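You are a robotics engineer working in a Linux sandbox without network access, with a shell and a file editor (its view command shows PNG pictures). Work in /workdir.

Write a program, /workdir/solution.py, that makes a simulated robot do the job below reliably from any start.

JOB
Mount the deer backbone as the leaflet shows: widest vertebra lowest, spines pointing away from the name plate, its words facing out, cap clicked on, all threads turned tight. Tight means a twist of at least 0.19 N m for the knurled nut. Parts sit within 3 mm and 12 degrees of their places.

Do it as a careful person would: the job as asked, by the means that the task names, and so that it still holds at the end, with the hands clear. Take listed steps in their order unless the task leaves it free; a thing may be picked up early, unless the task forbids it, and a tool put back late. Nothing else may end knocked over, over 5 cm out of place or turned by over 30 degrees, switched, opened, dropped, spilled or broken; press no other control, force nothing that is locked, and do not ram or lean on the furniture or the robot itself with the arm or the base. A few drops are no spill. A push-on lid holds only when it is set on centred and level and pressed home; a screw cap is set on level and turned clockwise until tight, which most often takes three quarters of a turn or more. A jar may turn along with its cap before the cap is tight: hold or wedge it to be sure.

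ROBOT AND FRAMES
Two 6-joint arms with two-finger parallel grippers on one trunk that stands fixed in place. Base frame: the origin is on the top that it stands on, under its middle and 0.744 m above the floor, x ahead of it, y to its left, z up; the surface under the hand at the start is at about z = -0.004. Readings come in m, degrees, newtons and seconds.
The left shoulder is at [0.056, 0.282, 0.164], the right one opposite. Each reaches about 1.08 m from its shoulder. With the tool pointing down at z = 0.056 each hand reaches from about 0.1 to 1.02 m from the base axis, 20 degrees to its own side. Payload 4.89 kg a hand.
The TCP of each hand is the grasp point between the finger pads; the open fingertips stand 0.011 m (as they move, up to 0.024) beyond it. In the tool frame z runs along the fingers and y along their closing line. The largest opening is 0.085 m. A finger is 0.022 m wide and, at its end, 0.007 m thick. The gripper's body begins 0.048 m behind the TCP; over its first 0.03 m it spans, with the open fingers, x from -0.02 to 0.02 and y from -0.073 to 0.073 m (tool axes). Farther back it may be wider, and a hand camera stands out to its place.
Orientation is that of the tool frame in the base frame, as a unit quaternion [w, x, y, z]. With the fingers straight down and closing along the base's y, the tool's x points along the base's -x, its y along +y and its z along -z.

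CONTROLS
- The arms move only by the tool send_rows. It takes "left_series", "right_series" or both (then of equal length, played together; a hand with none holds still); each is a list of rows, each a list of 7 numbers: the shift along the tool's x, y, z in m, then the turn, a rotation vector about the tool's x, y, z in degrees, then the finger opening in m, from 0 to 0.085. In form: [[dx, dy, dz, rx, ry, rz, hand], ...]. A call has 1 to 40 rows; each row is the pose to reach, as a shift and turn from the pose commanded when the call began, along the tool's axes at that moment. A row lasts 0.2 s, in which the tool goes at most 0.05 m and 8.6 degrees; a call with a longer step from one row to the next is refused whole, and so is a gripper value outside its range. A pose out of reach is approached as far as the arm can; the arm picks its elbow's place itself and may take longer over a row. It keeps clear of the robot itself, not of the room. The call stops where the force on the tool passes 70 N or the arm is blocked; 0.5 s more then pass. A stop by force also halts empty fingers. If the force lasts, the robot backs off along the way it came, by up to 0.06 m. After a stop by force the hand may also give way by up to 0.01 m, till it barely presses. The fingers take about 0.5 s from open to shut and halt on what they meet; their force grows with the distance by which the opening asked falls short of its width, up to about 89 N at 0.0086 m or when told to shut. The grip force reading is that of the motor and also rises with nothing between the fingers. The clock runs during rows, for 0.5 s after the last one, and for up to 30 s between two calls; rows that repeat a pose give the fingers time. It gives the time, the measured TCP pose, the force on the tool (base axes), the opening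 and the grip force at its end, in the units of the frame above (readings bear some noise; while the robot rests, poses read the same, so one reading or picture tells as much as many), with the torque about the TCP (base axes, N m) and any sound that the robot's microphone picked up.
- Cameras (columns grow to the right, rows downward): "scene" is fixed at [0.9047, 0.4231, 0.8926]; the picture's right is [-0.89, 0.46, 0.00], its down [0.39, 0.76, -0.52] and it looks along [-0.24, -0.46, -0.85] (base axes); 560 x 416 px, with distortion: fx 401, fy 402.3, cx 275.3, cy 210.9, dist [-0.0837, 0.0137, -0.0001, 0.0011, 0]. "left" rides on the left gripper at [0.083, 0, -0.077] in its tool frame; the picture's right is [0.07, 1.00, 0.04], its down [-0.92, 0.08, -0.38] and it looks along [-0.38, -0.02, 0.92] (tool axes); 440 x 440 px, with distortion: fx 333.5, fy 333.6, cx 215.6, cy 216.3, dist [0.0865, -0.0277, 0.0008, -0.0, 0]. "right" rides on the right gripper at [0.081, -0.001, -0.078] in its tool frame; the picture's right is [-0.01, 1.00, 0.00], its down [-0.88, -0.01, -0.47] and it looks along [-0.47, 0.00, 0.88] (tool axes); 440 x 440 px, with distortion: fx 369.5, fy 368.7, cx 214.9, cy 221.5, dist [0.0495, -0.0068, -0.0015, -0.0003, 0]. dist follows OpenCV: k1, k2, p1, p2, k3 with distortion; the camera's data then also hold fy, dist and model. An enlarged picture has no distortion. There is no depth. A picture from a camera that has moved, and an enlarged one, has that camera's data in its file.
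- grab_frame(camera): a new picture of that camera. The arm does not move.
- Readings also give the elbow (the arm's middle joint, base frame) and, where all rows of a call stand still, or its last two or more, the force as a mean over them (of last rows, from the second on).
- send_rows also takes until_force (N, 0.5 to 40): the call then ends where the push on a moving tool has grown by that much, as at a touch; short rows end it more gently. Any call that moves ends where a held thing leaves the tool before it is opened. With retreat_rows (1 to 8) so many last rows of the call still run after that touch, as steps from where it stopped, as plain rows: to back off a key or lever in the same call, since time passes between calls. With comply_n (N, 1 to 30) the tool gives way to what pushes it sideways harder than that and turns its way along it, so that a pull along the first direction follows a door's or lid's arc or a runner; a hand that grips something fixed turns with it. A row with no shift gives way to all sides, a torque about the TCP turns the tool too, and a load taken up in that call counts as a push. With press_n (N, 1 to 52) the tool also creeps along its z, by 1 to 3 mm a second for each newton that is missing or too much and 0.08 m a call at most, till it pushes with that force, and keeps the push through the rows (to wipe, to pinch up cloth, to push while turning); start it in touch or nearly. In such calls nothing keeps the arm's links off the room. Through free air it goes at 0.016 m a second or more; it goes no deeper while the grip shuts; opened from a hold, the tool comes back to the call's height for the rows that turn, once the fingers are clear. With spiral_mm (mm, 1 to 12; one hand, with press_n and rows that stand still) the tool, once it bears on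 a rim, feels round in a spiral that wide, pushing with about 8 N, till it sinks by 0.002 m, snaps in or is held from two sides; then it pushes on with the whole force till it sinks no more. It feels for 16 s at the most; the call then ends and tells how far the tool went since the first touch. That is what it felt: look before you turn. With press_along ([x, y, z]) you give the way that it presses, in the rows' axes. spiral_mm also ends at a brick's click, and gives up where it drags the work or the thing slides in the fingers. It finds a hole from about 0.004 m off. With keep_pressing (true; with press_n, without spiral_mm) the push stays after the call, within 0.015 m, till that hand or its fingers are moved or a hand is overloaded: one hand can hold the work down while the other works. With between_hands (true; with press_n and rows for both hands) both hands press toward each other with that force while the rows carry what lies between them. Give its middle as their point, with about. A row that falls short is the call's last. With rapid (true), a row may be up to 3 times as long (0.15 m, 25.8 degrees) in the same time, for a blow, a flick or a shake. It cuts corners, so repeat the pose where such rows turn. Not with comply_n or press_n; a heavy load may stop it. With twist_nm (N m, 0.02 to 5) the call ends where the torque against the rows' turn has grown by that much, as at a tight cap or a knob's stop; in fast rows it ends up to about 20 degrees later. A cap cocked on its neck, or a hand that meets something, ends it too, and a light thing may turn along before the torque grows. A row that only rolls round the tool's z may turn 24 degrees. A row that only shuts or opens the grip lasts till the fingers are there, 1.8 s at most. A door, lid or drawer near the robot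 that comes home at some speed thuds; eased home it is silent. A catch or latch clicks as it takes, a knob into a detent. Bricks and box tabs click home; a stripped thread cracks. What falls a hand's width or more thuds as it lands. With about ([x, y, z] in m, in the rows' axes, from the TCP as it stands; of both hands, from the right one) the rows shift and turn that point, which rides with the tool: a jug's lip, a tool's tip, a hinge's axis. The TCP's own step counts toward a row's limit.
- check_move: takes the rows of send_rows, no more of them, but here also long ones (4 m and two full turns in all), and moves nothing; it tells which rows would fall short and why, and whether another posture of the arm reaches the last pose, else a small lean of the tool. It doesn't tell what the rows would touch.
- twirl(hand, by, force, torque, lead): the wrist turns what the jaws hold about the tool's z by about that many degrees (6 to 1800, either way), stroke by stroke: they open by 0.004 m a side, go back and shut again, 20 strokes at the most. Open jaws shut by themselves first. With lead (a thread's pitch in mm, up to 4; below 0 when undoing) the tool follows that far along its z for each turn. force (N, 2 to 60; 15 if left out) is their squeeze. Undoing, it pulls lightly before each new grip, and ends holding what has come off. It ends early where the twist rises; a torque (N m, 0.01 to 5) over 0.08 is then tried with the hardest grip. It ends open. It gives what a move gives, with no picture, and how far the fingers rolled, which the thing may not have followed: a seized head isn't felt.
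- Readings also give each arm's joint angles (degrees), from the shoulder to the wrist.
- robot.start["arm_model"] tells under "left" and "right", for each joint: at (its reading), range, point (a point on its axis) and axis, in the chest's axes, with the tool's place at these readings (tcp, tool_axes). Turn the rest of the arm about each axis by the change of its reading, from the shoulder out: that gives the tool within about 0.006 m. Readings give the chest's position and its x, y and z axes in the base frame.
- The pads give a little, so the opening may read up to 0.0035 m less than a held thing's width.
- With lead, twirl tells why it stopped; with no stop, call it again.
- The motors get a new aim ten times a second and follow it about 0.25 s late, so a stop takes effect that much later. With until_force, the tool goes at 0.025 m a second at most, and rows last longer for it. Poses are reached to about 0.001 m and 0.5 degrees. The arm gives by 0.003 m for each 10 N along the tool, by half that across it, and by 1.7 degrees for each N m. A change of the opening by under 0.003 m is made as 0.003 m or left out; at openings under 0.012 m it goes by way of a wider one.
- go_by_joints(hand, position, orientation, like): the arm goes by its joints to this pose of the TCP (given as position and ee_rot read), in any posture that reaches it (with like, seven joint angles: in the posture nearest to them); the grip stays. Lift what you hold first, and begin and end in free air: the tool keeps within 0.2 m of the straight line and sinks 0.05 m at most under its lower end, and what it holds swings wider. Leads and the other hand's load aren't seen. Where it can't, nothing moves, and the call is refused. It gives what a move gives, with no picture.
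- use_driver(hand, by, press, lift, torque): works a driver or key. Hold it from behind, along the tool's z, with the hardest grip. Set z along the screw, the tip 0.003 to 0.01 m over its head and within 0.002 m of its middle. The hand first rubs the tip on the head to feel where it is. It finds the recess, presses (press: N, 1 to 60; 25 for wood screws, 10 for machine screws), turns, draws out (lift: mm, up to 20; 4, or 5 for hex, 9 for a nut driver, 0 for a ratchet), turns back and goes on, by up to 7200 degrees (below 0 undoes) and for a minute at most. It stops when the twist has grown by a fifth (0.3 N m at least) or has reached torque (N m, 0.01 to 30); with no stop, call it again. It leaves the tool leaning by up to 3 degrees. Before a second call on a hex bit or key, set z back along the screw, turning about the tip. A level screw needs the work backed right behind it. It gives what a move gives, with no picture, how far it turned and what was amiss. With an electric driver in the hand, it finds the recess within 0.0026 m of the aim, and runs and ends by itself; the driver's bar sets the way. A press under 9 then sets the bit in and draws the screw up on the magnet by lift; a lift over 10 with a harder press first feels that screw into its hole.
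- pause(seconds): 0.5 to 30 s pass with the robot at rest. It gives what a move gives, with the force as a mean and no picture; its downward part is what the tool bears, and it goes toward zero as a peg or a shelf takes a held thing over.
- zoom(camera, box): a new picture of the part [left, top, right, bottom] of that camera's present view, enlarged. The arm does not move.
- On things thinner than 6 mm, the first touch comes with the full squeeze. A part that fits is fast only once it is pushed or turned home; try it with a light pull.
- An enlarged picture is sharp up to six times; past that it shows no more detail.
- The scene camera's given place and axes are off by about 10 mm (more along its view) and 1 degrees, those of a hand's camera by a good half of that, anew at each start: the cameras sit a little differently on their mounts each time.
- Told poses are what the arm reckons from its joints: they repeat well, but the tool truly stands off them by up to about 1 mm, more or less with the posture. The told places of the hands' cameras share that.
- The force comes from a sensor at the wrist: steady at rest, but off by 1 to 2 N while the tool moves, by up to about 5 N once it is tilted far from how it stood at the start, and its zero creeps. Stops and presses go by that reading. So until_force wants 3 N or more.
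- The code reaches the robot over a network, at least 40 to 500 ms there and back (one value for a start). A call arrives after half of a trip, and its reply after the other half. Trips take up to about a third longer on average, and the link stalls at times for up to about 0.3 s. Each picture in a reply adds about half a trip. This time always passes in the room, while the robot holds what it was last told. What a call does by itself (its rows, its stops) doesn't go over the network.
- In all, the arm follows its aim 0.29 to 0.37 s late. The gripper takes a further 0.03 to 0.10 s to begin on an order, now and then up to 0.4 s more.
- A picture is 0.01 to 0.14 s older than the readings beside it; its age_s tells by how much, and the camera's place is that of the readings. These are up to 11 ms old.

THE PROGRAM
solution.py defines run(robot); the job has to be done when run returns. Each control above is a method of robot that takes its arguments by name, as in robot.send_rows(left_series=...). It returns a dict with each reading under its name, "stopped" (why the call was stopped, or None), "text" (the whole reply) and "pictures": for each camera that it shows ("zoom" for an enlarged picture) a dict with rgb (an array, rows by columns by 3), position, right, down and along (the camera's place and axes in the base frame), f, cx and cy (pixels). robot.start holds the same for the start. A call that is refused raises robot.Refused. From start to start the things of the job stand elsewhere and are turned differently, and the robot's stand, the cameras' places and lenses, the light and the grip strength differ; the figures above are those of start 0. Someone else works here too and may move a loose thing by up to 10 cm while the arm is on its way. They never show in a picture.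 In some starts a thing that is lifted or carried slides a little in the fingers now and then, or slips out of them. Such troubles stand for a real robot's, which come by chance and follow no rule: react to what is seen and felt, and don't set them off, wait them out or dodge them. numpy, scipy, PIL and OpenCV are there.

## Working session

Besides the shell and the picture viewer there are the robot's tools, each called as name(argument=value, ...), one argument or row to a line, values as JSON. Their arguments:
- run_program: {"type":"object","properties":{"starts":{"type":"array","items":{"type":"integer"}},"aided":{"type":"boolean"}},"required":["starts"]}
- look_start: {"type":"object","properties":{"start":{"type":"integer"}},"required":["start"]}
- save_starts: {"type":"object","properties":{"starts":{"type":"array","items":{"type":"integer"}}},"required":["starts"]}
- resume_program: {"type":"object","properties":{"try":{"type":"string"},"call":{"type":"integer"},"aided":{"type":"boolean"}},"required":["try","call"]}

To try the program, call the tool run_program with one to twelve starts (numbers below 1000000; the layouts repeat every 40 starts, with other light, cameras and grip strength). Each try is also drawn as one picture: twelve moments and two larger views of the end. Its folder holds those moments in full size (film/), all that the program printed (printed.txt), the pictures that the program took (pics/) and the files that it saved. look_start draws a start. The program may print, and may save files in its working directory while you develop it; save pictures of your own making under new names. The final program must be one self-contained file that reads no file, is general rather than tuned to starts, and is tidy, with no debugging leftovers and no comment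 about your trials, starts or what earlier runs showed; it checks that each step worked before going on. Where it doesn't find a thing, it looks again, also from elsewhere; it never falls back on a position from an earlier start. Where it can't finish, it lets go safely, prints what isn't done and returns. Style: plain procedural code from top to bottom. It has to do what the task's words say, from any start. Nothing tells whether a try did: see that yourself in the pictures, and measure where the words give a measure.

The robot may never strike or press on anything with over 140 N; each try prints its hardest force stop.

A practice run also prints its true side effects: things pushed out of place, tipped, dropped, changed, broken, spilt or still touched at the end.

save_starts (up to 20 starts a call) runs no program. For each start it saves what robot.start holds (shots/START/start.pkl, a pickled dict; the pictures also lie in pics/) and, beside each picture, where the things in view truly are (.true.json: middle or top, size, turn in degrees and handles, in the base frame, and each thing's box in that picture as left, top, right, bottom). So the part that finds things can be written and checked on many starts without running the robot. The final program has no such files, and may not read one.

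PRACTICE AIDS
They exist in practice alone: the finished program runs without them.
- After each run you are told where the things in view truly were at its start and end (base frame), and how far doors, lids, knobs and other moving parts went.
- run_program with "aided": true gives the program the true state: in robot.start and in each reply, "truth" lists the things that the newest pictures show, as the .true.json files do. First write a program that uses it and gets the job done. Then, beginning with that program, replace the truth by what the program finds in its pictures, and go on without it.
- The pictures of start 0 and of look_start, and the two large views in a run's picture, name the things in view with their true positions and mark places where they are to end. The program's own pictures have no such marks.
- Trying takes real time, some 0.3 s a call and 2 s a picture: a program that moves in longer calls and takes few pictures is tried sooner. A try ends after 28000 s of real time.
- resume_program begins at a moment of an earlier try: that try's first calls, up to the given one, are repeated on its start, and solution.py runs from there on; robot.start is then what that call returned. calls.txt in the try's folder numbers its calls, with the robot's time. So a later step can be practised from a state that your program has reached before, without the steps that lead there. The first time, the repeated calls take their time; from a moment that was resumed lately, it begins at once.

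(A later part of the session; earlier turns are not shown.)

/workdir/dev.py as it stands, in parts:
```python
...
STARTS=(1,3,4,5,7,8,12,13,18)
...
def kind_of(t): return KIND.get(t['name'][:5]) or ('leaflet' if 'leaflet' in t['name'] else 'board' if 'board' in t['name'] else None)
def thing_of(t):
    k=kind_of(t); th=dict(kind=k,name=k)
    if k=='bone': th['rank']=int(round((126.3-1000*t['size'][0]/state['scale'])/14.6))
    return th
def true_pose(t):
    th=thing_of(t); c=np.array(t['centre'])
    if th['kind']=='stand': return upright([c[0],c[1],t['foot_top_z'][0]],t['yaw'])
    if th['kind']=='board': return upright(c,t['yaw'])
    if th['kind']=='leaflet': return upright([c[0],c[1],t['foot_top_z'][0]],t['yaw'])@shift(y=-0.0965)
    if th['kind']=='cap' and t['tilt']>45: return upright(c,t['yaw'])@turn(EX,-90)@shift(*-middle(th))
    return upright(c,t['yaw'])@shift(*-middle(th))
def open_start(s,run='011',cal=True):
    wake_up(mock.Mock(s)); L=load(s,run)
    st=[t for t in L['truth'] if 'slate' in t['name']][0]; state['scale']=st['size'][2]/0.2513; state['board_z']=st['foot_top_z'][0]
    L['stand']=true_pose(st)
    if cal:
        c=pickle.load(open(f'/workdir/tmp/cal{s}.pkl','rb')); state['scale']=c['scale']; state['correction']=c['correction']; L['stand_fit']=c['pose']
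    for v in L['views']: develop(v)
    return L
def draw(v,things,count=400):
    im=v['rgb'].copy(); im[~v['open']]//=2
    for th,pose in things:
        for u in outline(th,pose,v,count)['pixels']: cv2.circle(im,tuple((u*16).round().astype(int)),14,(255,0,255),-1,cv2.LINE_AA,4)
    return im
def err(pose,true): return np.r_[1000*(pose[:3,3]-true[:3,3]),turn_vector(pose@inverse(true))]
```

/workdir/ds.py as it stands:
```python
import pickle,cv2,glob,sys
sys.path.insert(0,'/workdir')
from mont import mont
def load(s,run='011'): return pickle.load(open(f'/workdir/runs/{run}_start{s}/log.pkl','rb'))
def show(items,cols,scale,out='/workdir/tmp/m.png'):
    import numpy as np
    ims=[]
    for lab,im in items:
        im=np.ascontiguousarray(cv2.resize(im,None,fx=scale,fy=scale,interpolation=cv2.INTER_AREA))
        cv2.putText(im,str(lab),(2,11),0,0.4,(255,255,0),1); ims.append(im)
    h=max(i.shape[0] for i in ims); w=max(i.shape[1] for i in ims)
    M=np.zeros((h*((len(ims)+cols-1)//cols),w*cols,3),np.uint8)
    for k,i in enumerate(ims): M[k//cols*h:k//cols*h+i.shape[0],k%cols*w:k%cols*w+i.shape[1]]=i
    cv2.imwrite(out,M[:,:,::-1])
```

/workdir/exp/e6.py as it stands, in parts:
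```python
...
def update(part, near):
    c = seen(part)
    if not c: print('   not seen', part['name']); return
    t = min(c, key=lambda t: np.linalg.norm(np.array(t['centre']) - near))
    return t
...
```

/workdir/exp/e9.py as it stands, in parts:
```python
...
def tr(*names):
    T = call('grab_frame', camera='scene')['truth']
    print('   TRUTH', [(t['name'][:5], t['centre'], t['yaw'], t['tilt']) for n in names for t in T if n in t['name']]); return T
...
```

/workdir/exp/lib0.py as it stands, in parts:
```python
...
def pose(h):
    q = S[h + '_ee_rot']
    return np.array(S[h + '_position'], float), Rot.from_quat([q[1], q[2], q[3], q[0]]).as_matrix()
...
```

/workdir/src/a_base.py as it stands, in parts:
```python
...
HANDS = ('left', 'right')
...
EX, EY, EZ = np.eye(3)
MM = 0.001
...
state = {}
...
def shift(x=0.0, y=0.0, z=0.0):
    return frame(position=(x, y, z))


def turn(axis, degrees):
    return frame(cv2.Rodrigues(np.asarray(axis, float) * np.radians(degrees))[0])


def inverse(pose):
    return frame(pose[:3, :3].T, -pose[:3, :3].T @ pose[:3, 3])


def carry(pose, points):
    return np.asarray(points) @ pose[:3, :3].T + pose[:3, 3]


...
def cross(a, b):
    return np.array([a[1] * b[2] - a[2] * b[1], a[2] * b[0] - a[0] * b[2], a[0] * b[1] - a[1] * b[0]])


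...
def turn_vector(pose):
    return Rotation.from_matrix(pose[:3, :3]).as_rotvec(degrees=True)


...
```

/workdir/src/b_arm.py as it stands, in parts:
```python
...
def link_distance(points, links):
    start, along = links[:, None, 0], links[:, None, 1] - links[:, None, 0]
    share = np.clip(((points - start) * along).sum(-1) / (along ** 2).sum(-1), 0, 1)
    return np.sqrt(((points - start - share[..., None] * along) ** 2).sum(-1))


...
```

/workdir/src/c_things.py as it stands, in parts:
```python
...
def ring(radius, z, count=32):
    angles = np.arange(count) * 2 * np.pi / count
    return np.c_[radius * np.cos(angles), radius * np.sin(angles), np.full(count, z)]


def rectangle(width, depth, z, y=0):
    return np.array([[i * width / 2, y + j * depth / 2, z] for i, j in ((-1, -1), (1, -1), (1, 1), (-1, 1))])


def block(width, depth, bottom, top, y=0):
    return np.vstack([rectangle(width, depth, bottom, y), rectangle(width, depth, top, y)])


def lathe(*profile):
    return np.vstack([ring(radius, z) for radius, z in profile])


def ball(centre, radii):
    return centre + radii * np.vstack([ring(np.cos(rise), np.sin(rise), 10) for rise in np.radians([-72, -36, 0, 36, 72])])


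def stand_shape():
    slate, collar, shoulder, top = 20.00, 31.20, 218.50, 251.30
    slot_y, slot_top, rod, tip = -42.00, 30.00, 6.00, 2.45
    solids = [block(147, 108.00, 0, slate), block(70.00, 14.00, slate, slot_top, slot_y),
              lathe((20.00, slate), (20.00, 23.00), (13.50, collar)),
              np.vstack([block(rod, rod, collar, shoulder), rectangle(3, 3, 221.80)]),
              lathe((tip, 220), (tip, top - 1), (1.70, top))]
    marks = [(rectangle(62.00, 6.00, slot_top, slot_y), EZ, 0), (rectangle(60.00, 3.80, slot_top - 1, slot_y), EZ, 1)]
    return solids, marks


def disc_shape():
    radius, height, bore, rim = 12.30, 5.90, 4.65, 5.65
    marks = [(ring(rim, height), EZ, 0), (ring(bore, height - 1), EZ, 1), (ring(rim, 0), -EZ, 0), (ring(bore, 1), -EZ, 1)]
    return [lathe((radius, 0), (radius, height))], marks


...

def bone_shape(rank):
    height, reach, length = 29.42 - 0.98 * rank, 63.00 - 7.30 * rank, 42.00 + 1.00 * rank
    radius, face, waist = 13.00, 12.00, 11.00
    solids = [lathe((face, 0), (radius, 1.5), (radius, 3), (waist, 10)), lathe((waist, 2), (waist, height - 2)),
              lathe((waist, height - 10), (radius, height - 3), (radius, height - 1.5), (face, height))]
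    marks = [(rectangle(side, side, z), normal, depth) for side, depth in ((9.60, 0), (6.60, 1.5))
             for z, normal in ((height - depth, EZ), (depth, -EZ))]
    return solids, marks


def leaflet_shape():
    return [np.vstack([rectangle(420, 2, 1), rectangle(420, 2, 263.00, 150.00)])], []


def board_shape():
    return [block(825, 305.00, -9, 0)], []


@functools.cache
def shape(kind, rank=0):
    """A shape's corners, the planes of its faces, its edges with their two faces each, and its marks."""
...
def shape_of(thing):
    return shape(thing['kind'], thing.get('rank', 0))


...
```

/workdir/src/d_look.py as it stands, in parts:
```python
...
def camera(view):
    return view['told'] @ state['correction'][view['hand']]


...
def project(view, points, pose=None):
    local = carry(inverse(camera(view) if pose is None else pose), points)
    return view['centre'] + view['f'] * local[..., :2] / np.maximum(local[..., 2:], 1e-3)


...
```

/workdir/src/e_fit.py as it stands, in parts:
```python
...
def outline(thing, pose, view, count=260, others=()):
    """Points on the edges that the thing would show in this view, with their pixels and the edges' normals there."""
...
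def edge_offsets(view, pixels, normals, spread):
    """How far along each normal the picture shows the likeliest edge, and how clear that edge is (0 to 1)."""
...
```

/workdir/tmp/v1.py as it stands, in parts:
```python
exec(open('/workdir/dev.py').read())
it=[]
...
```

View /workdir/tmp/m.png

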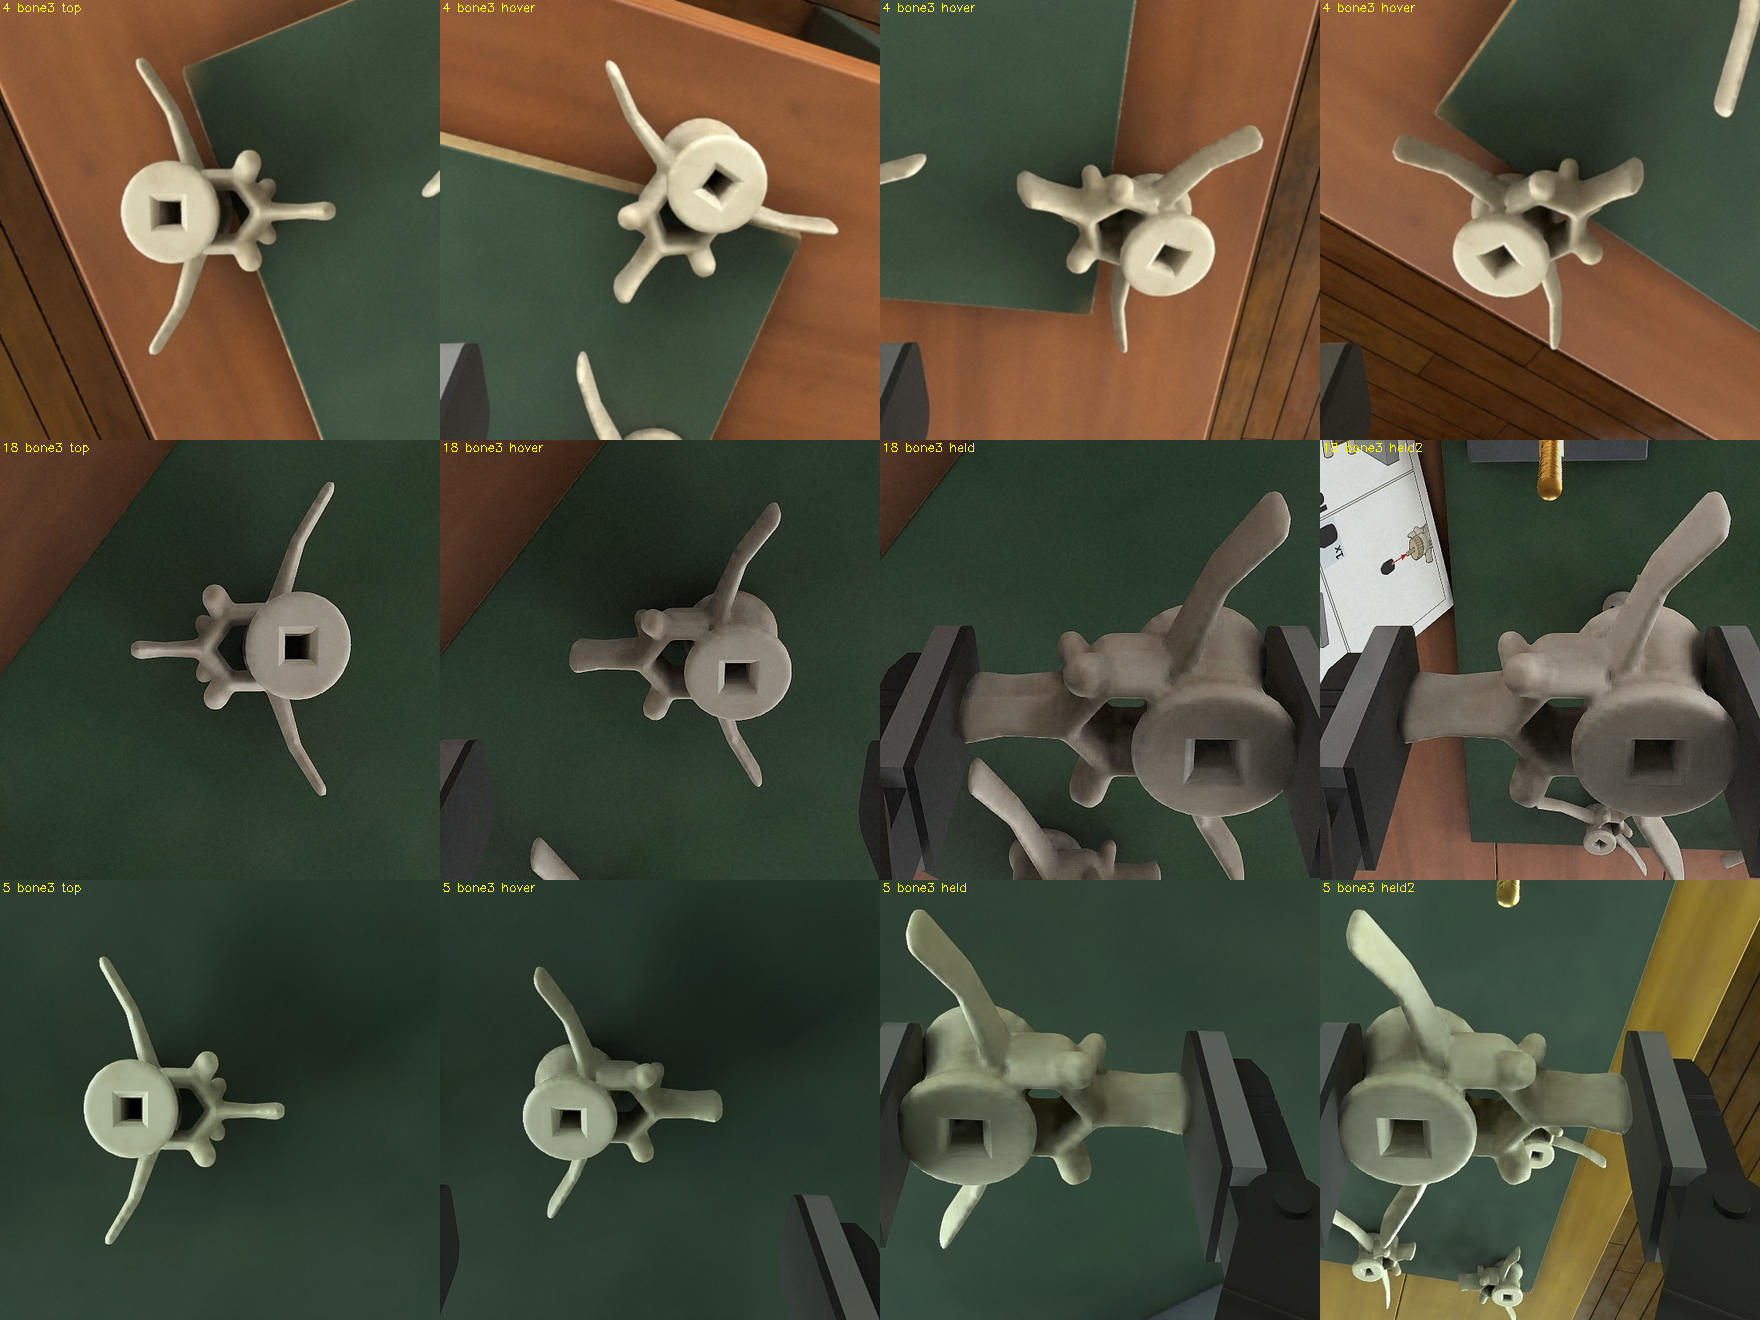

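```bash
cd /workdir && python - <<'E'
import re
s=open('src/c_things.py').read()
a=s.index('def bone_shape'); b=s.index('def leaflet_shape')
s=s[:a]+'''def bone_shape(rank):
    height, reach, length = 29.42 - 0.98 * rank, 61.50 - 7.30 * rank, 40.00 + 1.00 * rank
    radius, face, waist, level = 13.00, 12.00, 11.00, height / 2
    oval = [1, 0.95, 1]
    body = [lathe((face, 0), (radius, 1.5), (radius, 3), (waist, 8.00)), lathe((waist, 2), (waist, height - 2)),
            lathe((waist, height - 8), (radius, height - 3), (radius, height - 1.5), (face, height))]
    elbow = post(0.50 * reach + 5.00, 1.00, level + 2.00, 1.50, 4.00)
    corner, fork = post(8.50, 18.50, level + 1.00, 2.20, 6.00), post(0, 25.00, level + 1.00, 2.00, 6.00)
    half = [np.vstack([post(10, 5.00, level + 0.00, 2.20, 4.50), elbow]),
            np.vstack([elbow, post(reach, -7.00, level + 5.00, 1.40, 4.00)]),
            np.vstack([post(8.50, 8, level + 1.00, 2.20, 6.00), corner]), np.vstack([corner, fork]),
            ball([11.50, 20.50, level + 7.00], [3.30, 3.30, 3.80]), ball([6.50, 23.50, level - 7.00], [2.70, 2.70, 3.50])]
    spine = np.vstack([post(0, 25, level + 1.00, 1.60, 6.00), post(0, length, level + 3.00, 2.00, 7.00)])
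    marks = [(rectangle(side, side, z), normal, depth) for side, depth in ((9.60, 0), (6.60, 1.5))
             for z, normal in ((height - depth, EZ), (depth, -EZ))]
    return [solid * oval for solid in body] + half + [solid * [-1, 1, 1] for solid in half] + [spine], marks


'''+s[b:]
s=s.replace('''def stand_shape''','''def post(x, y, z, radius, half_height):
    """An upright spindle. The hull of two of them is a blade."""
    return np.vstack([ring(radius * girth, z + half_height * rise, 6)
                      for girth, rise in ((0.4, -1), (1, -0.6), (1, 0.6), (0.4, 1))]) + [x, y, 0]


def stand_shape''',1)
s=s.replace("return centre + radii * np.vstack([ring(np.cos(rise), np.sin(rise), 10) for rise in np.radians([-72, -36, 0, 36, 72])])","return np.vstack([ring(np.cos(rise), np.sin(rise), 10) for rise in np.radians([-72, -36, 0, 36, 72])]) * radii + centre")
open('src/c_things.py','w').write(s)
E
cat > opt.py <<'E'
# tunes the two-decimal literals of a shape on the dataset
exec(open('/workdir/dev.py').read())
import re, copy
from scipy.spatial import cKDTree
kind=sys.argv[1]; iters=int(sys.argv[2]); wide=float(sys.argv[3]) if len(sys.argv)>3 else 1
src=open('/workdir/src/c_things.py').read()
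a=src.index(f'def {kind}_shape'); b=src.index('\n\n\n',a); body=src[a:b]
M=list(re.finditer(r'(?<![\w.])\d+\.\d\d(?!\d)',body)); p=np.array([float(m.group()) for m in M]); p0=p.copy()
def text(p,fmt):
    t=body
    for m,x in list(zip(M,p))[::-1]: t=t[:m.start()]+fmt(x)+t[m.end():]
    return t
def install(p): exec(text(p,lambda x:f'({float(x)!r})'),globals()); shape.cache_clear()
def pts(rank):
    so,ma=globals()[kind+'_shape'](*([rank] if kind=='bone' else [])); return np.vstack(so+[m[0] for m in ma])*MM
groups=[]
for s in STARTS:
    L=open_start(s)
    if s==7 and kind!='stand': continue
    st=dict(scale=state['scale'],correction=dict(state['correction']))
    for name in sorted({v['name'] for v in L['views']}):
        if kind=='stand':
            if name: continue
            groups.append(dict(s=s,st=st,th=dict(kind=kind),pose=L['stand_fit'],true=L['stand'],V=[v for v in L['views'] if v['tag'].startswith('stand')],doubt=[.001,.001,.001,.02,.02,1],ts=[t['size'][2] for t in L['truth'] if 'slate' in t['name']][0]/.2513)); continue
        if not name.startswith(kind): continue
        for tags in (('top','hover','back'),('held',)):
            V=[v for v in L['views'] if v['name']==name and v['tag'] in tags]
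            if not V: continue
            T=[nearest_truth(v,kind) for v in V]; t=T[-1]
            if t is None or (t['tilt']>3 and kind!='cap') or (kind=='cap' and abs(t['tilt']-90)>12): continue
            V=[v for v,u in zip(V,T) if u and np.allclose(u['centre'],t['centre'],atol=.001)]
            held=tags[0]=='held'
            groups.append(dict(s=s,st=st,th=thing_of(t),pose=true_pose(t),true=true_pose(t),V=V,doubt=[.001,.001,.001]+([4,4,4] if kind=='cap' else [.5,.5,1] if held else [.1,.1,1])))
print(len(groups),'groups',len(p),'literals')
sig=np.where(p<1.05,0.1,2.5)
for it in range(iters):
    D={}
    for r in {g['th'].get('rank',0) for g in groups}:
        install(p); base=pts(r); d=[]
        for k in range(len(p)):
            q=p.copy(); q[k]+=1e-3; install(q); d.append((pts(r)-base)/1e-3)
        D[r]=(cKDTree(base),np.array(d))
    install(p)
    H=np.diag(1/sig**2); g0=-(p-p0)/sig**2; back=[]; sup=[]
    grain=GRAIN[kind]; spread=grain*(0.55+(2.2*wide-0.55)*max(0,1-it/(0.7*iters)))
    for g in groups:
        state.update(scale=g['st']['scale'],correction=g['st']['correction']); th=g['th']; pose=g['pose']; form=shape_of(th); tree,d=D[th.get('rank',0)]
        E=np.concatenate([form['edges']]+[m[0] for m in form['marks']]); idx=tree.query(E)[1]
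        A=[];B=[];y=[]; pivot=pose[:3,3]
        for n,v in enumerate(g['V']):
            e=outline(th,pose,v,300)
            if len(e['points'])<12: continue
            loc=carry(inverse(pose),e['points'])/state['scale']; k=link_distance(loc,E).argmin(0)
            sh=np.linalg.norm(loc-E[k,0],axis=1)/np.linalg.norm(E[k,1]-E[k,0],axis=1)
            dp=(d[:,idx[k,0]]*(1-sh)[:,None]+d[:,idx[k,1]]*sh[:,None])@pose[:3,:3].T*state['scale']
            lens=camera(v); local=carry(inverse(lens),e['points']); dens=v['f']/local[:,2]; nm=e['normals']
            w=np.clip(spread*np.median(dens),1.2,16); off,cl=edge_offsets(v,e['pixels'],nm,w); W=cl*np.exp(-.5*(off/w)**2); sup.append(W.mean())
            pull=np.c_[nm,-(nm*local[:,:2]).sum(1)/local[:,2]]; world=pull@lens[:3,:3].T; tr=np.sqrt(W)/np.maximum(grain,1.5/dens)
            own=np.zeros((len(nm),19)); own[:,:7]=np.c_[world,np.cross(e['points']-pivot,world),(world*(e['points']-pivot)).sum(1)]
            c=7+6*HANDS.index(v['hand']); own[:,c:c+6]=-np.c_[pull,np.cross(local,pull)]
            A.append((dp*world).sum(-1).T*tr[:,None]); B.append(own*tr[:,None]); y.append(off/dens*tr)
        A=np.vstack(A);B=np.vstack(B);y=np.concatenate(y)
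        dd=np.r_[g['doubt'][:3],np.radians(g['doubt'][3:]),(0.0003,*CAMERA_DOUBT,*CAMERA_DOUBT) if kind=='stand' else np.full(13,1e-9)]
        e0=err(pose,g['true']); e0=np.r_[e0[:3]/1000,np.radians(e0[3:]),state['scale']/g['ts']-1 if kind=='stand' else 0,np.zeros(12)]
        Hb=np.linalg.inv(B.T@B+np.diag(1/dd**2)); gb=B.T@y-e0/dd**2; AB=A.T@B
        H+=A.T@A-AB@Hb@AB.T; g0+=A.T@y-AB@Hb@gb; back.append((Hb,gb,AB))
    dp=np.linalg.solve(H,g0); p=p+dp
    for g,(Hb,gb,AB) in zip(groups,back):
        c=Hb@(gb-AB.T@dp); pv=g['pose'][:3,3].copy(); g['pose']=shift(*(pv+c[:3]))@turn(c[3:6],np.degrees(1))@shift(*-pv)@g['pose']
        if kind=='stand':
            g['st']['scale']*=1+c[6]
            for h,part in zip(HANDS,(c[7:13],c[13:])): g['st']['correction'][h]=g['st']['correction'][h]@shift(*part[:3])@turn(part[3:],np.degrees(1))
    if it%3==0 or it==iters-1: print(it,round(spread*1000,2),np.mean(sup).round(3),np.abs(dp).max().round(2))
new=text(p,lambda x:f'{x:.2f}').replace('+ -','- ').replace('- -','+ ').replace('--','')
print(new); print('sd',np.sqrt(np.diag(np.linalg.inv(H))))
Ee=np.array([np.r_[1000*carry(inverse(g['true']),g['pose'][:3,3]),turn_vector(inverse(g['true'])@g['pose'])] for g in groups]); print('pose err mean',Ee.mean(0),'sd',Ee.std(0))
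open('/workdir/src/c_things.py','w').write(src[:a]+new+src[b:])
install(p); items=[]
for g in groups[::max(1,len(groups)//8)|1] if kind!='stand' else groups[2:4]:
    state.update(g['st']); items+=[(g['s'],draw(v,[(g['th'],g['pose'])])) for v in g['V'][:6]]
if kind=='stand':
    for g in groups: pickle.dump(dict(pose=g['pose'],**g['st']),open(f"/workdir/tmp/cal{g['s']}.pkl",'wb')); print(g['s'],err(g['pose'],g['true']))
show(items[:12],4,1)
E
cat >> dev.py <<'E'
def nearest_truth(v,kind):
    c=[t for t in v['truth'] if kind_of(t)==kind]
    return min(c,key=lambda t:np.linalg.norm(project(v,np.array(t['centre']))-220)+1000*np.linalg.norm(camera(v)[:3,3]-t['centre'])) if c else None
E
cp src/c_things.py old/c_things_guess.py; time python opt.py stand 10
```

```text
9 groups 21 literals
0 1.32 0.792 2.56
3 0.9 0.791 0.45
6 0.47 0.742 0.39
9 0.33 0.724 0.15
def stand_shape():
    slate, collar, shoulder, top = 20.17, 30.44, 221.21, 250.26
    slot_y, slot_top, rod, tip = -42.29, 28.82, 5.91, 2.52
    solids = [block(147, 107.88, 0, slate), block(70.79, 13.69, slate, slot_top, slot_y),
              lathe((19.68, slate), (19.75, 24.36), (13.27, collar)),
              np.vstack([block(rod, rod, collar, shoulder), rectangle(3, 3, 222.84)]),
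              lathe((tip, 220), (tip, top - 1), (2.46, top))]
    marks = [(rectangle(62.23, 3.43, slot_top, slot_y), EZ, 0), (rectangle(59.56, 3.44, slot_top - 1, slot_y), EZ, 1)]
    return solids, marks
sd [0.32 0.36 0.34 0.33 0.01 0.33 0.01 0.01 0.02 0.04 0.02 0.02 0.01 0.34 0.01 0.44 0.02 0.1  0.02 0.09 0.02]
pose err mean [ 0.01  0.1   0.01 -0.   -0.    0.23] sd [0.6  0.38 0.68 0.04 0.04 0.28]
1 [-0.23 -0.15  1.28 -0.    0.01 -0.15]
3 [-0.74  0.17 -0.05  0.01  0.03  0.25]
4 [-0.11 -0.63 -0.08 -0.04  0.05  0.35]
5 [-0.2  -0.78 -0.33 -0.07  0.05  0.21]
7 [-0.07  0.17  0.42  0.02 -0.    0.44]
8 [-0.36 -0.45  0.87 -0.05  0.03  0.35]
12 [-0.75  0.85 -0.81  0.09 -0.01  0.75]
13 [ 0.69  0.84 -0.6   0.04 -0.04  0.01]
18 [ 0.02  0.38 -0.62 -0.   -0.01 -0.16]
real	0m29.935s
user	0m55.102s
sys	0m1.900s
```

View /workdir/tmp/m.png

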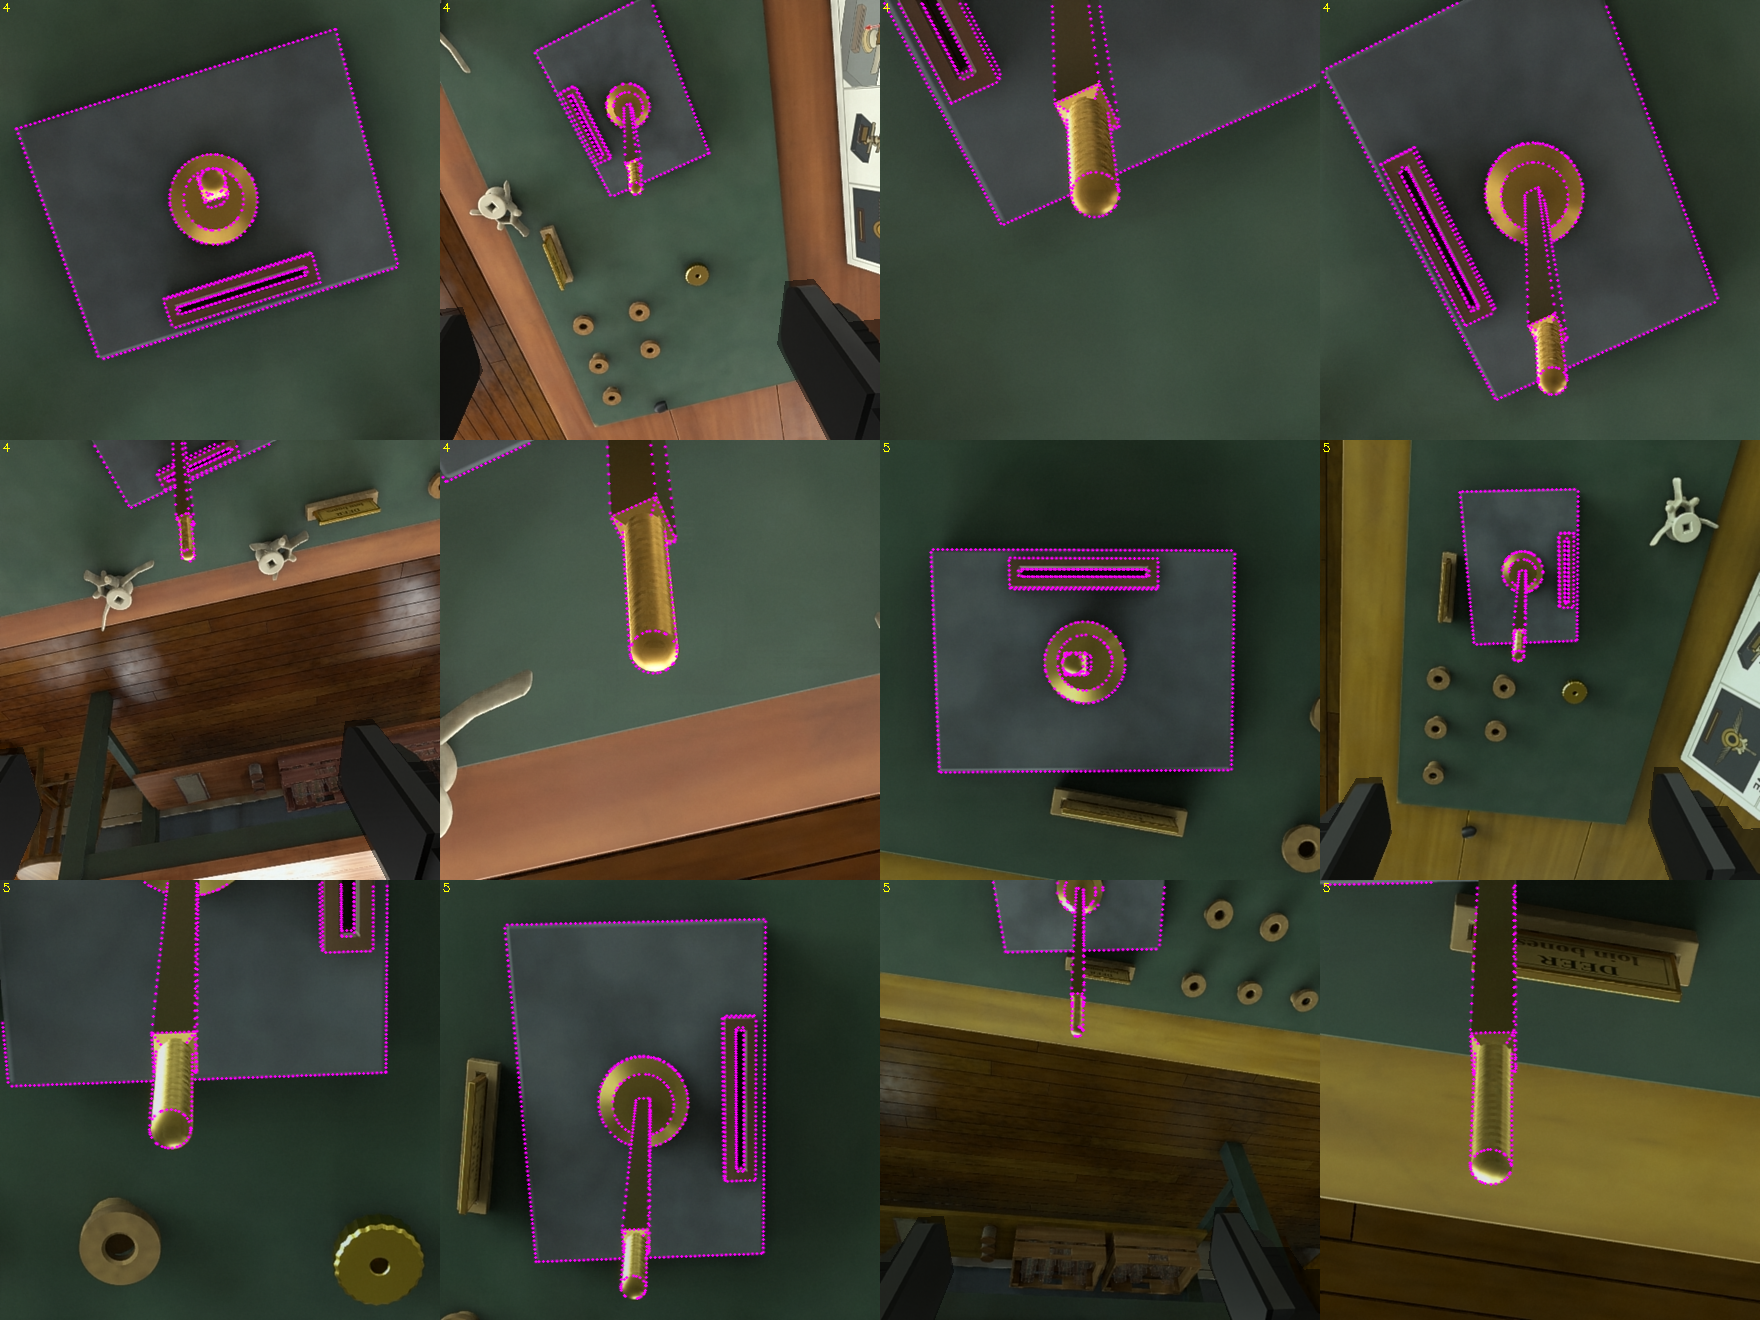

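```bash
cd /workdir && python - <<'E'
s=open('src/c_things.py').read()
a=s.index('def stand_shape'); b=s.index('def disc_shape')
s=s[:a]+'''def stand_shape():
    slate, collar, shoulder, top = 20.17, 30.44, 221.21, 251.26
    slot_y, slot_top, rod, tip, lip = -42.29, 28.82, 5.91, 2.52, 2.60
    solids = [block(147, 107.88, 0, slate), block(70.79, 13.69, slate, slot_top, slot_y),
              lathe((19.7, slate), (19.7, 24.36), (13.27, collar)),
              np.vstack([block(rod, rod, collar, shoulder), rectangle(3, 3, 222.84)]),
              lathe((tip, 220), (tip, top - 1), (tip - 0.5, top - 0.3), (1.2, top))]
    width, depth = 59.56, 3.44
    marks = [(rectangle(width + lip, depth + lip, slot_top, slot_y), EZ, 0), (rectangle(width, depth, slot_top - 1.30, slot_y), EZ, 1.5)]
    return solids, marks


'''+s[b:]
open('src/c_things.py','w').write(s)
E
export OMP_NUM_THREADS=1 OPENBLAS_NUM_THREADS=1; python opt.py stand 6 0.5; time python opt.py bone 14
```

```text
9 groups 18 literals
0 0.66 0.761 0.44
3 0.42 0.729 0.08
5 0.33 0.715 0.03
def stand_shape():
    slate, collar, shoulder, top = 20.16, 30.50, 221.31, 251.19
    slot_y, slot_top, rod, tip, lip = -42.30, 29.24, 5.90, 2.51, 2.08
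    solids = [block(147, 107.87, 0, slate), block(70.71, 13.61, slate, slot_top, slot_y),
              lathe((19.7, slate), (19.7, 24.69), (13.27, collar)),
              np.vstack([block(rod, rod, collar, shoulder), rectangle(3, 3, 223.11)]),
              lathe((tip, 220), (tip, top - 1), (tip - 0.5, top - 0.3), (1.2, top))]
    width, depth = 59.80, 3.41
    marks = [(rectangle(width + lip, depth + lip, slot_top, slot_y), EZ, 0), (rectangle(width, depth, slot_top - 1.01, slot_y), EZ, 1.5)]
    return solids, marks
sd [0.32 0.36 0.34 0.34 0.01 0.33 0.01 0.01 0.03 0.02 0.04 0.02 0.34 0.01 0.43 0.06 0.02 0.07]
pose err mean [ 0.01  0.11 -0.01 -0.   -0.    0.22] sd [0.6  0.38 0.66 0.04 0.04 0.27]
1 [-0.24 -0.14  1.24 -0.    0.01 -0.15]
3 [-0.76  0.12  0.1  -0.    0.04  0.24]
4 [-0.15 -0.65 -0.18 -0.04  0.06  0.37]
5 [-0.26 -0.78 -0.15 -0.07  0.06  0.19]
7 [-0.12  0.19  0.33  0.03  0.01  0.45]
8 [-0.5  -0.38  0.69 -0.04  0.05  0.3 ]
12 [-0.73  0.86 -1.05  0.09  0.    0.73]
13 [ 0.62  0.8  -0.4   0.02 -0.03  0.01]
18 [-0.02  0.36 -0.67 -0.    0.   -0.14]
43 groups 58 literals
0 1.76 0.723 1.72
3 1.36 0.811 0.24
6 0.95 0.786 0.53
9 0.55 0.732 0.23
12 0.44 0.708 0.7
13 0.44 0.709 0.11
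def bone_shape(rank):
    height, reach, length = 29.74 - 0.96 * rank, 61.14 - 7.38 * rank, 39.16 + 0.97 * rank
    radius, face, waist, level = 13.45, 12.75, 9.19, height / 2
    oval = [1, 1.01, 1]
    body = [lathe((face, 0), (radius, 1.5), (radius, 3), (waist, 8.00)), lathe((waist, 2), (waist, height - 2)),
            lathe((waist, height - 8), (radius, height - 3), (radius, height - 1.5), (face, height))]
    elbow = post(0.51 * reach + 4.79, 0.31, level - 0.25, 1.86, 4.74)
    corner, fork = post(8.56, 17.56, level + 0.50, 2.90, 7.52), post(0, 25.11, level + 0.97, 2.53, 6.93)
    half = [np.vstack([post(10, 4.80, level - 0.07, 3.14, 1.92), elbow]),
            np.vstack([elbow, post(reach, -7.82, level + 2.52, 1.49, 5.77)]),
            np.vstack([post(9.55, 8, level + 0.77, 1.83, 7.65), corner]), np.vstack([corner, fork]),
            ball([12.25, 21.02, level + 7.45], [3.92, 3.51, 3.53]), ball([6.49, 24.39, level - 7.13], [2.95, 2.74, 3.77])]
    spine = np.vstack([post(0, 25, level + 0.80, 2.10, 7.31), post(0, length, level + 0.93, 2.20, 7.46)])
    marks = [(rectangle(side, side, z), normal, depth) for side, depth in ((9.87, 0), (6.18, 1.5))
             for z, normal in ((height - depth, EZ), (depth, -EZ))]
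    return [solid * oval for solid in body] + half + [solid * [-1, 1, 1] for solid in half] + [spine], marks
sd [0.13 0.03 0.15 0.03 0.15 0.03 0.03 0.05 0.09 0.   2.5  0.01 0.22 0.07 0.14 0.03 0.16 0.06 0.1  0.06 0.06 0.09 0.1  0.1  0.09 0.19 0.07 0.1  0.08 0.57 0.05 0.13 0.04
 0.15 0.09 0.08 0.1  0.14 0.05 0.04 0.09 0.08 0.05 0.18 0.13 0.09 0.27 0.18 0.1  0.46 0.08 0.1  0.11 0.11 0.08 0.1  0.05 0.06]
pose err mean [ 0.12  0.51 -0.43 -0.15  0.01 -0.02] sd [0.55 0.35 0.7  0.19 0.06 0.38]
real	0m36.516s
user	0m35.474s
sys	0m1.032s
```

View /workdir/tmp/m.png

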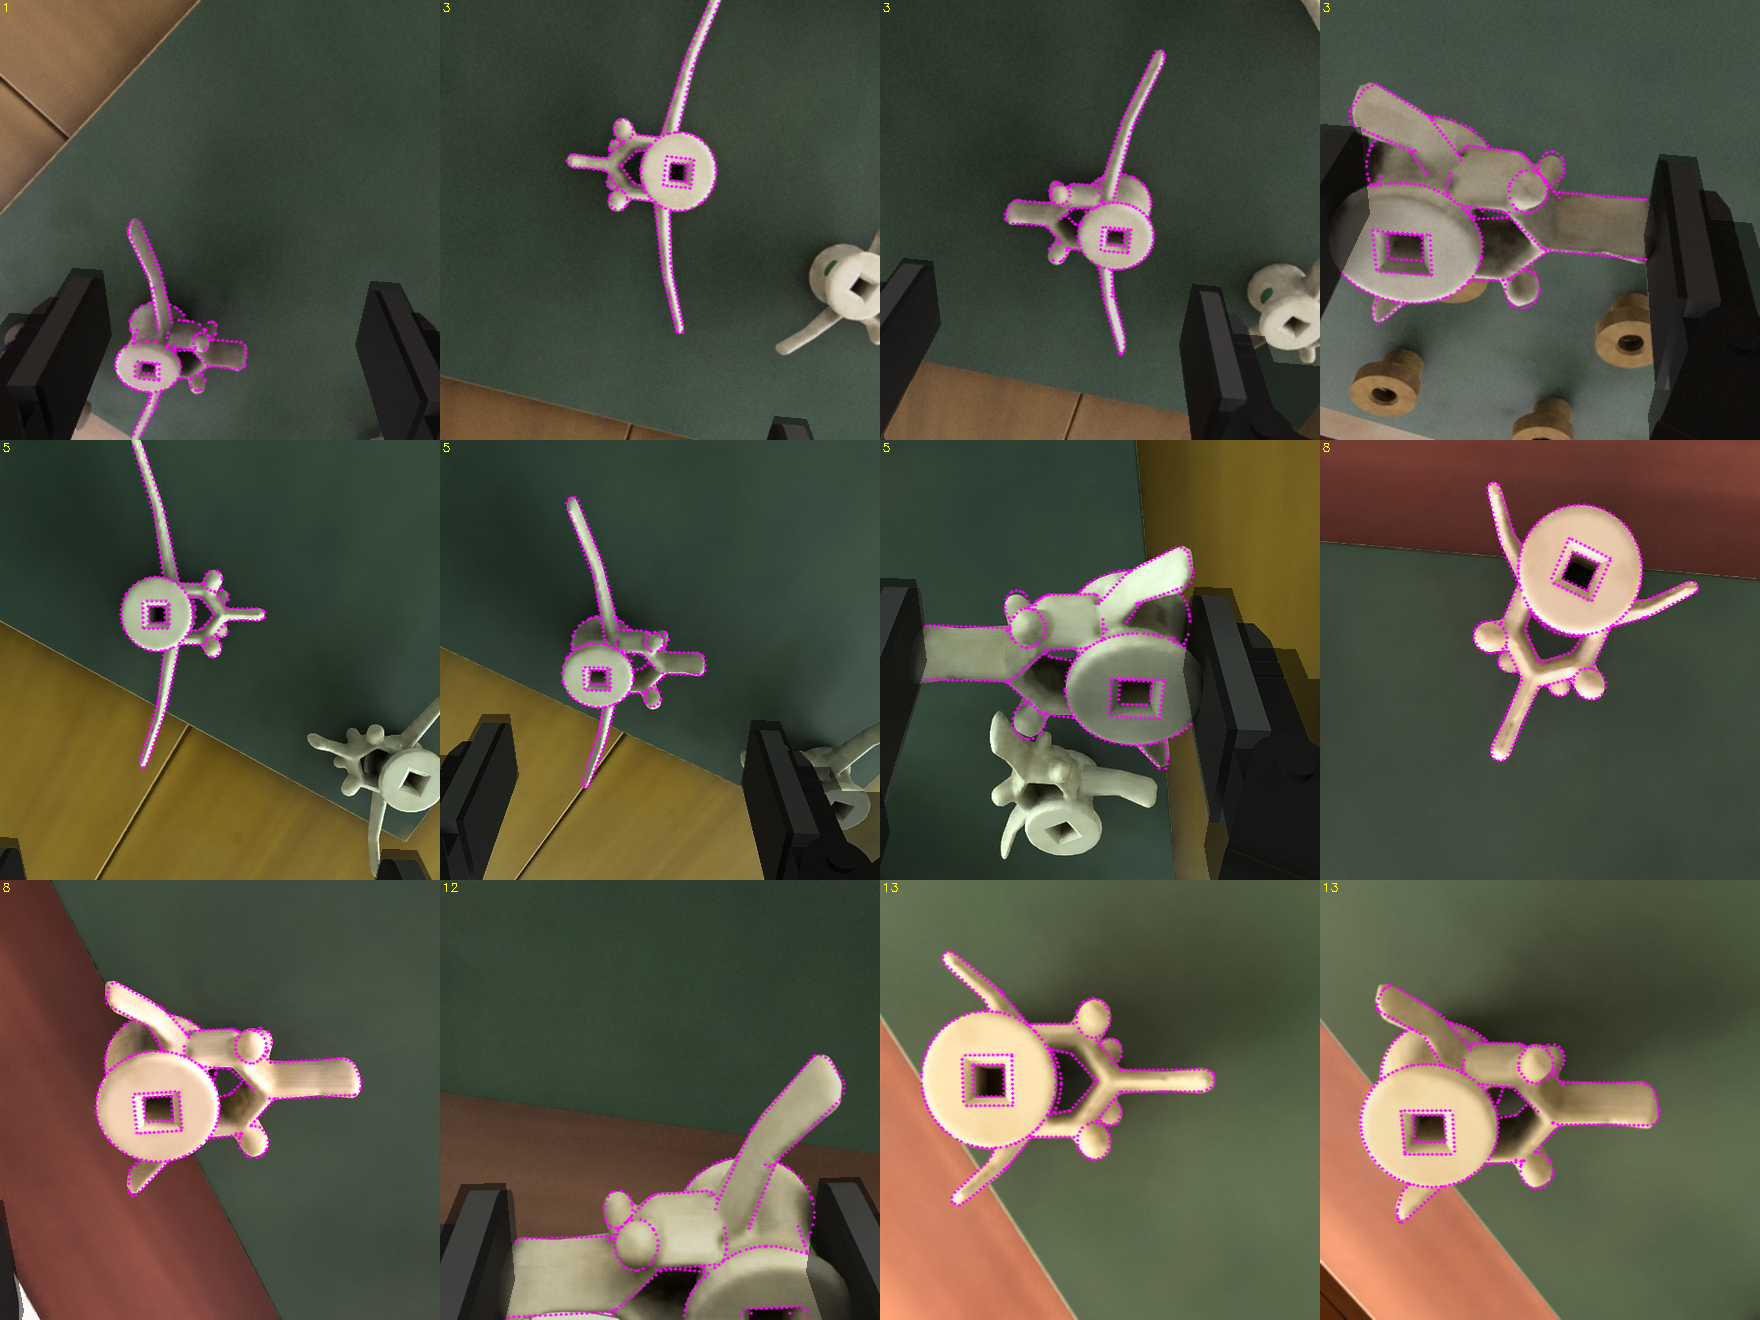

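```bash
cd /workdir && sed -i '/oval = \[1/d; s/\[solid \* oval for solid in body\]/body/; s/(waist, 8.00)/(waist, 8)/' src/c_things.py && export OMP_NUM_THREADS=1 OPENBLAS_NUM_THREADS=1; python opt.py bone 6 0.5 | tail -22; for k in disc nut cap plate; do python opt.py $k 10 1.3; cp tmp/m.png tmp/m_$k.png; done; python - <<'E'
import cv2,numpy as np
I=[cv2.imread(f'/workdir/tmp/m_{k}.png') for k in ('disc','nut','cap','plate')]
cv2.imwrite('/workdir/tmp/m.png',np.vstack([i[:440] for i in I[:2]]+[I[2][:880]]))
E
```

```text
43 groups 56 literals
0 0.88 0.657 0.64
3 0.57 0.736 0.11
5 0.44 0.709 0.07
def bone_shape(rank):
    height, reach, length = 29.71 - 0.95 * rank, 61.06 - 7.37 * rank, 39.12 + 0.97 * rank
    radius, face, waist, level = 13.51, 12.77, 9.24, height / 2
    body = [lathe((face, 0), (radius, 1.5), (radius, 3), (waist, 8)), lathe((waist, 2), (waist, height - 2)),
            lathe((waist, height - 8), (radius, height - 3), (radius, height - 1.5), (face, height))]
    elbow = post(0.55 * reach + 4.44, -0.16, level - 0.23, 1.84, 4.73)
    corner, fork = post(8.56, 17.49, level + 0.26, 2.86, 7.52), post(0, 25.07, level + 0.95, 2.58, 7.00)
    half = [np.vstack([post(10, 4.87, level - 0.14, 3.09, 1.85), elbow]),
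            np.vstack([elbow, post(reach, -7.88, level + 2.55, 1.48, 5.78)]),
            np.vstack([post(9.52, 8, level + 0.64, 1.88, 7.69), corner]), np.vstack([corner, fork]),
            ball([12.25, 21.02, level + 7.46], [3.94, 3.49, 3.50]), ball([6.50, 24.45, level - 7.12], [2.93, 2.63, 4.15])]
    spine = np.vstack([post(0, 25, level + 0.61, 2.11, 7.32), post(0, length, level + 0.89, 2.21, 7.49)])
    marks = [(rectangle(side, side, z), normal, depth) for side, depth in ((9.86, 0), (6.19, 1.5))
             for z, normal in ((height - depth, EZ), (depth, -EZ))]
    return body + half + [solid * [-1, 1, 1] for solid in half] + [spine], marks
sd [0.12 0.03 0.15 0.03 0.15 0.03 0.02 0.05 0.09 0.01 0.21 0.06 0.08 0.03 0.17 0.06 0.1  0.06 0.06 0.09 0.1  0.1  0.09 0.18 0.06 0.09 0.07 0.53 0.05 0.13 0.04 0.15 0.09
 0.08 0.1  0.14 0.05 0.04 0.09 0.08 0.05 0.18 0.14 0.08 0.27 0.18 0.1  0.44 0.08 0.09 0.11 0.07 0.07 0.1  0.05 0.06]
pose err mean [ 0.12 -0.35 -0.21 -0.1   0.01 -0.06] sd [0.54 0.35 0.66 0.16 0.06 0.39]
32 groups 4 literals
0 1.14 0.827 0.32
3 0.75 0.893 0.06
6 0.35 0.872 0.01
9 0.22 0.845 0.0
def disc_shape():
    radius, height, bore, rim = 12.31, 5.90, 4.55, 5.59
    marks = [(ring(rim, height), EZ, 0), (ring(bore, height - 1), EZ, 1), (ring(rim, 0), -EZ, 0), (ring(bore, 1), -EZ, 1)]
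    return [lathe((radius, 0), (radius, height))], marks
sd [0.01 0.03 0.01 0.01]
pose err mean [ 0.1   0.1  -0.07 -0.02  0.01 -0.  ] sd [0.43 0.38 0.9  0.09 0.08 0.03]
12 groups 5 literals
0 1.29 0.799 2.71
3 0.84 0.858 0.03
6 0.4 0.768 0.06
9 0.25 0.697 0.07
def nut_shape():
    radius, face, height, bore, rim = 13.79, 12.88, 10.25, 2.76, 2.75
    marks = [(ring(rim, height), EZ, 0), (ring(bore, height - 0.5), EZ, 1), (ring(rim, 0), -EZ, 0), (ring(bore, 0.5), -EZ, 1)]
    return [lathe((face, 0), (radius, 1), (radius, height - 1), (face, height))], marks
sd [0.01 0.02 0.08 0.03 0.03]
pose err mean [-0.13  0.29  2.83  0.06  0.04  0.01] sd [0.53 0.52 1.03 0.2  0.17 0.05]
11 groups 8 literals
0 1.14 0.788 0.14
3 0.75 0.845 0.02
6 0.35 0.822 0.01
9 0.22 0.79 0.0
def cap_shape():
    solid = lathe((6.63, 0), (7.30, 5), (7.31, 9), (6.73, 13), (4.01, 17), (0.5, 18.73))
    return [solid], [(ring(3.78, 0), -EZ, 0), (ring(2.74, 1), -EZ, 1)]
sd [0.03 0.03 0.03 0.03 0.04 0.05 0.04 0.09]
pose err mean [-0.03  0.04 -0.03 -0.2   0.1   0.35] sd [0.43 0.5  0.41 0.25 0.39 1.24]
12 groups 5 literals
0 1.43 0.87 0.43
3 0.94 0.886 0.19
6 0.44 0.807 0.12
9 0.28 0.74 0.3
def plate_shape():
    border = rectangle(51.94, 20.75, -1.5, 19.53)[:, [0, 2, 1]]
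    return [block(58.35, 2.88, 0, 31.4)], [(border, -EY, 0)]
sd [0.07 0.05 0.03 0.05 0.02]
pose err mean [ 0.16 -0.26 -0.29 -0.05  0.03 -0.13] sd [0.34 0.42 0.41 0.28 0.13 0.27]
```

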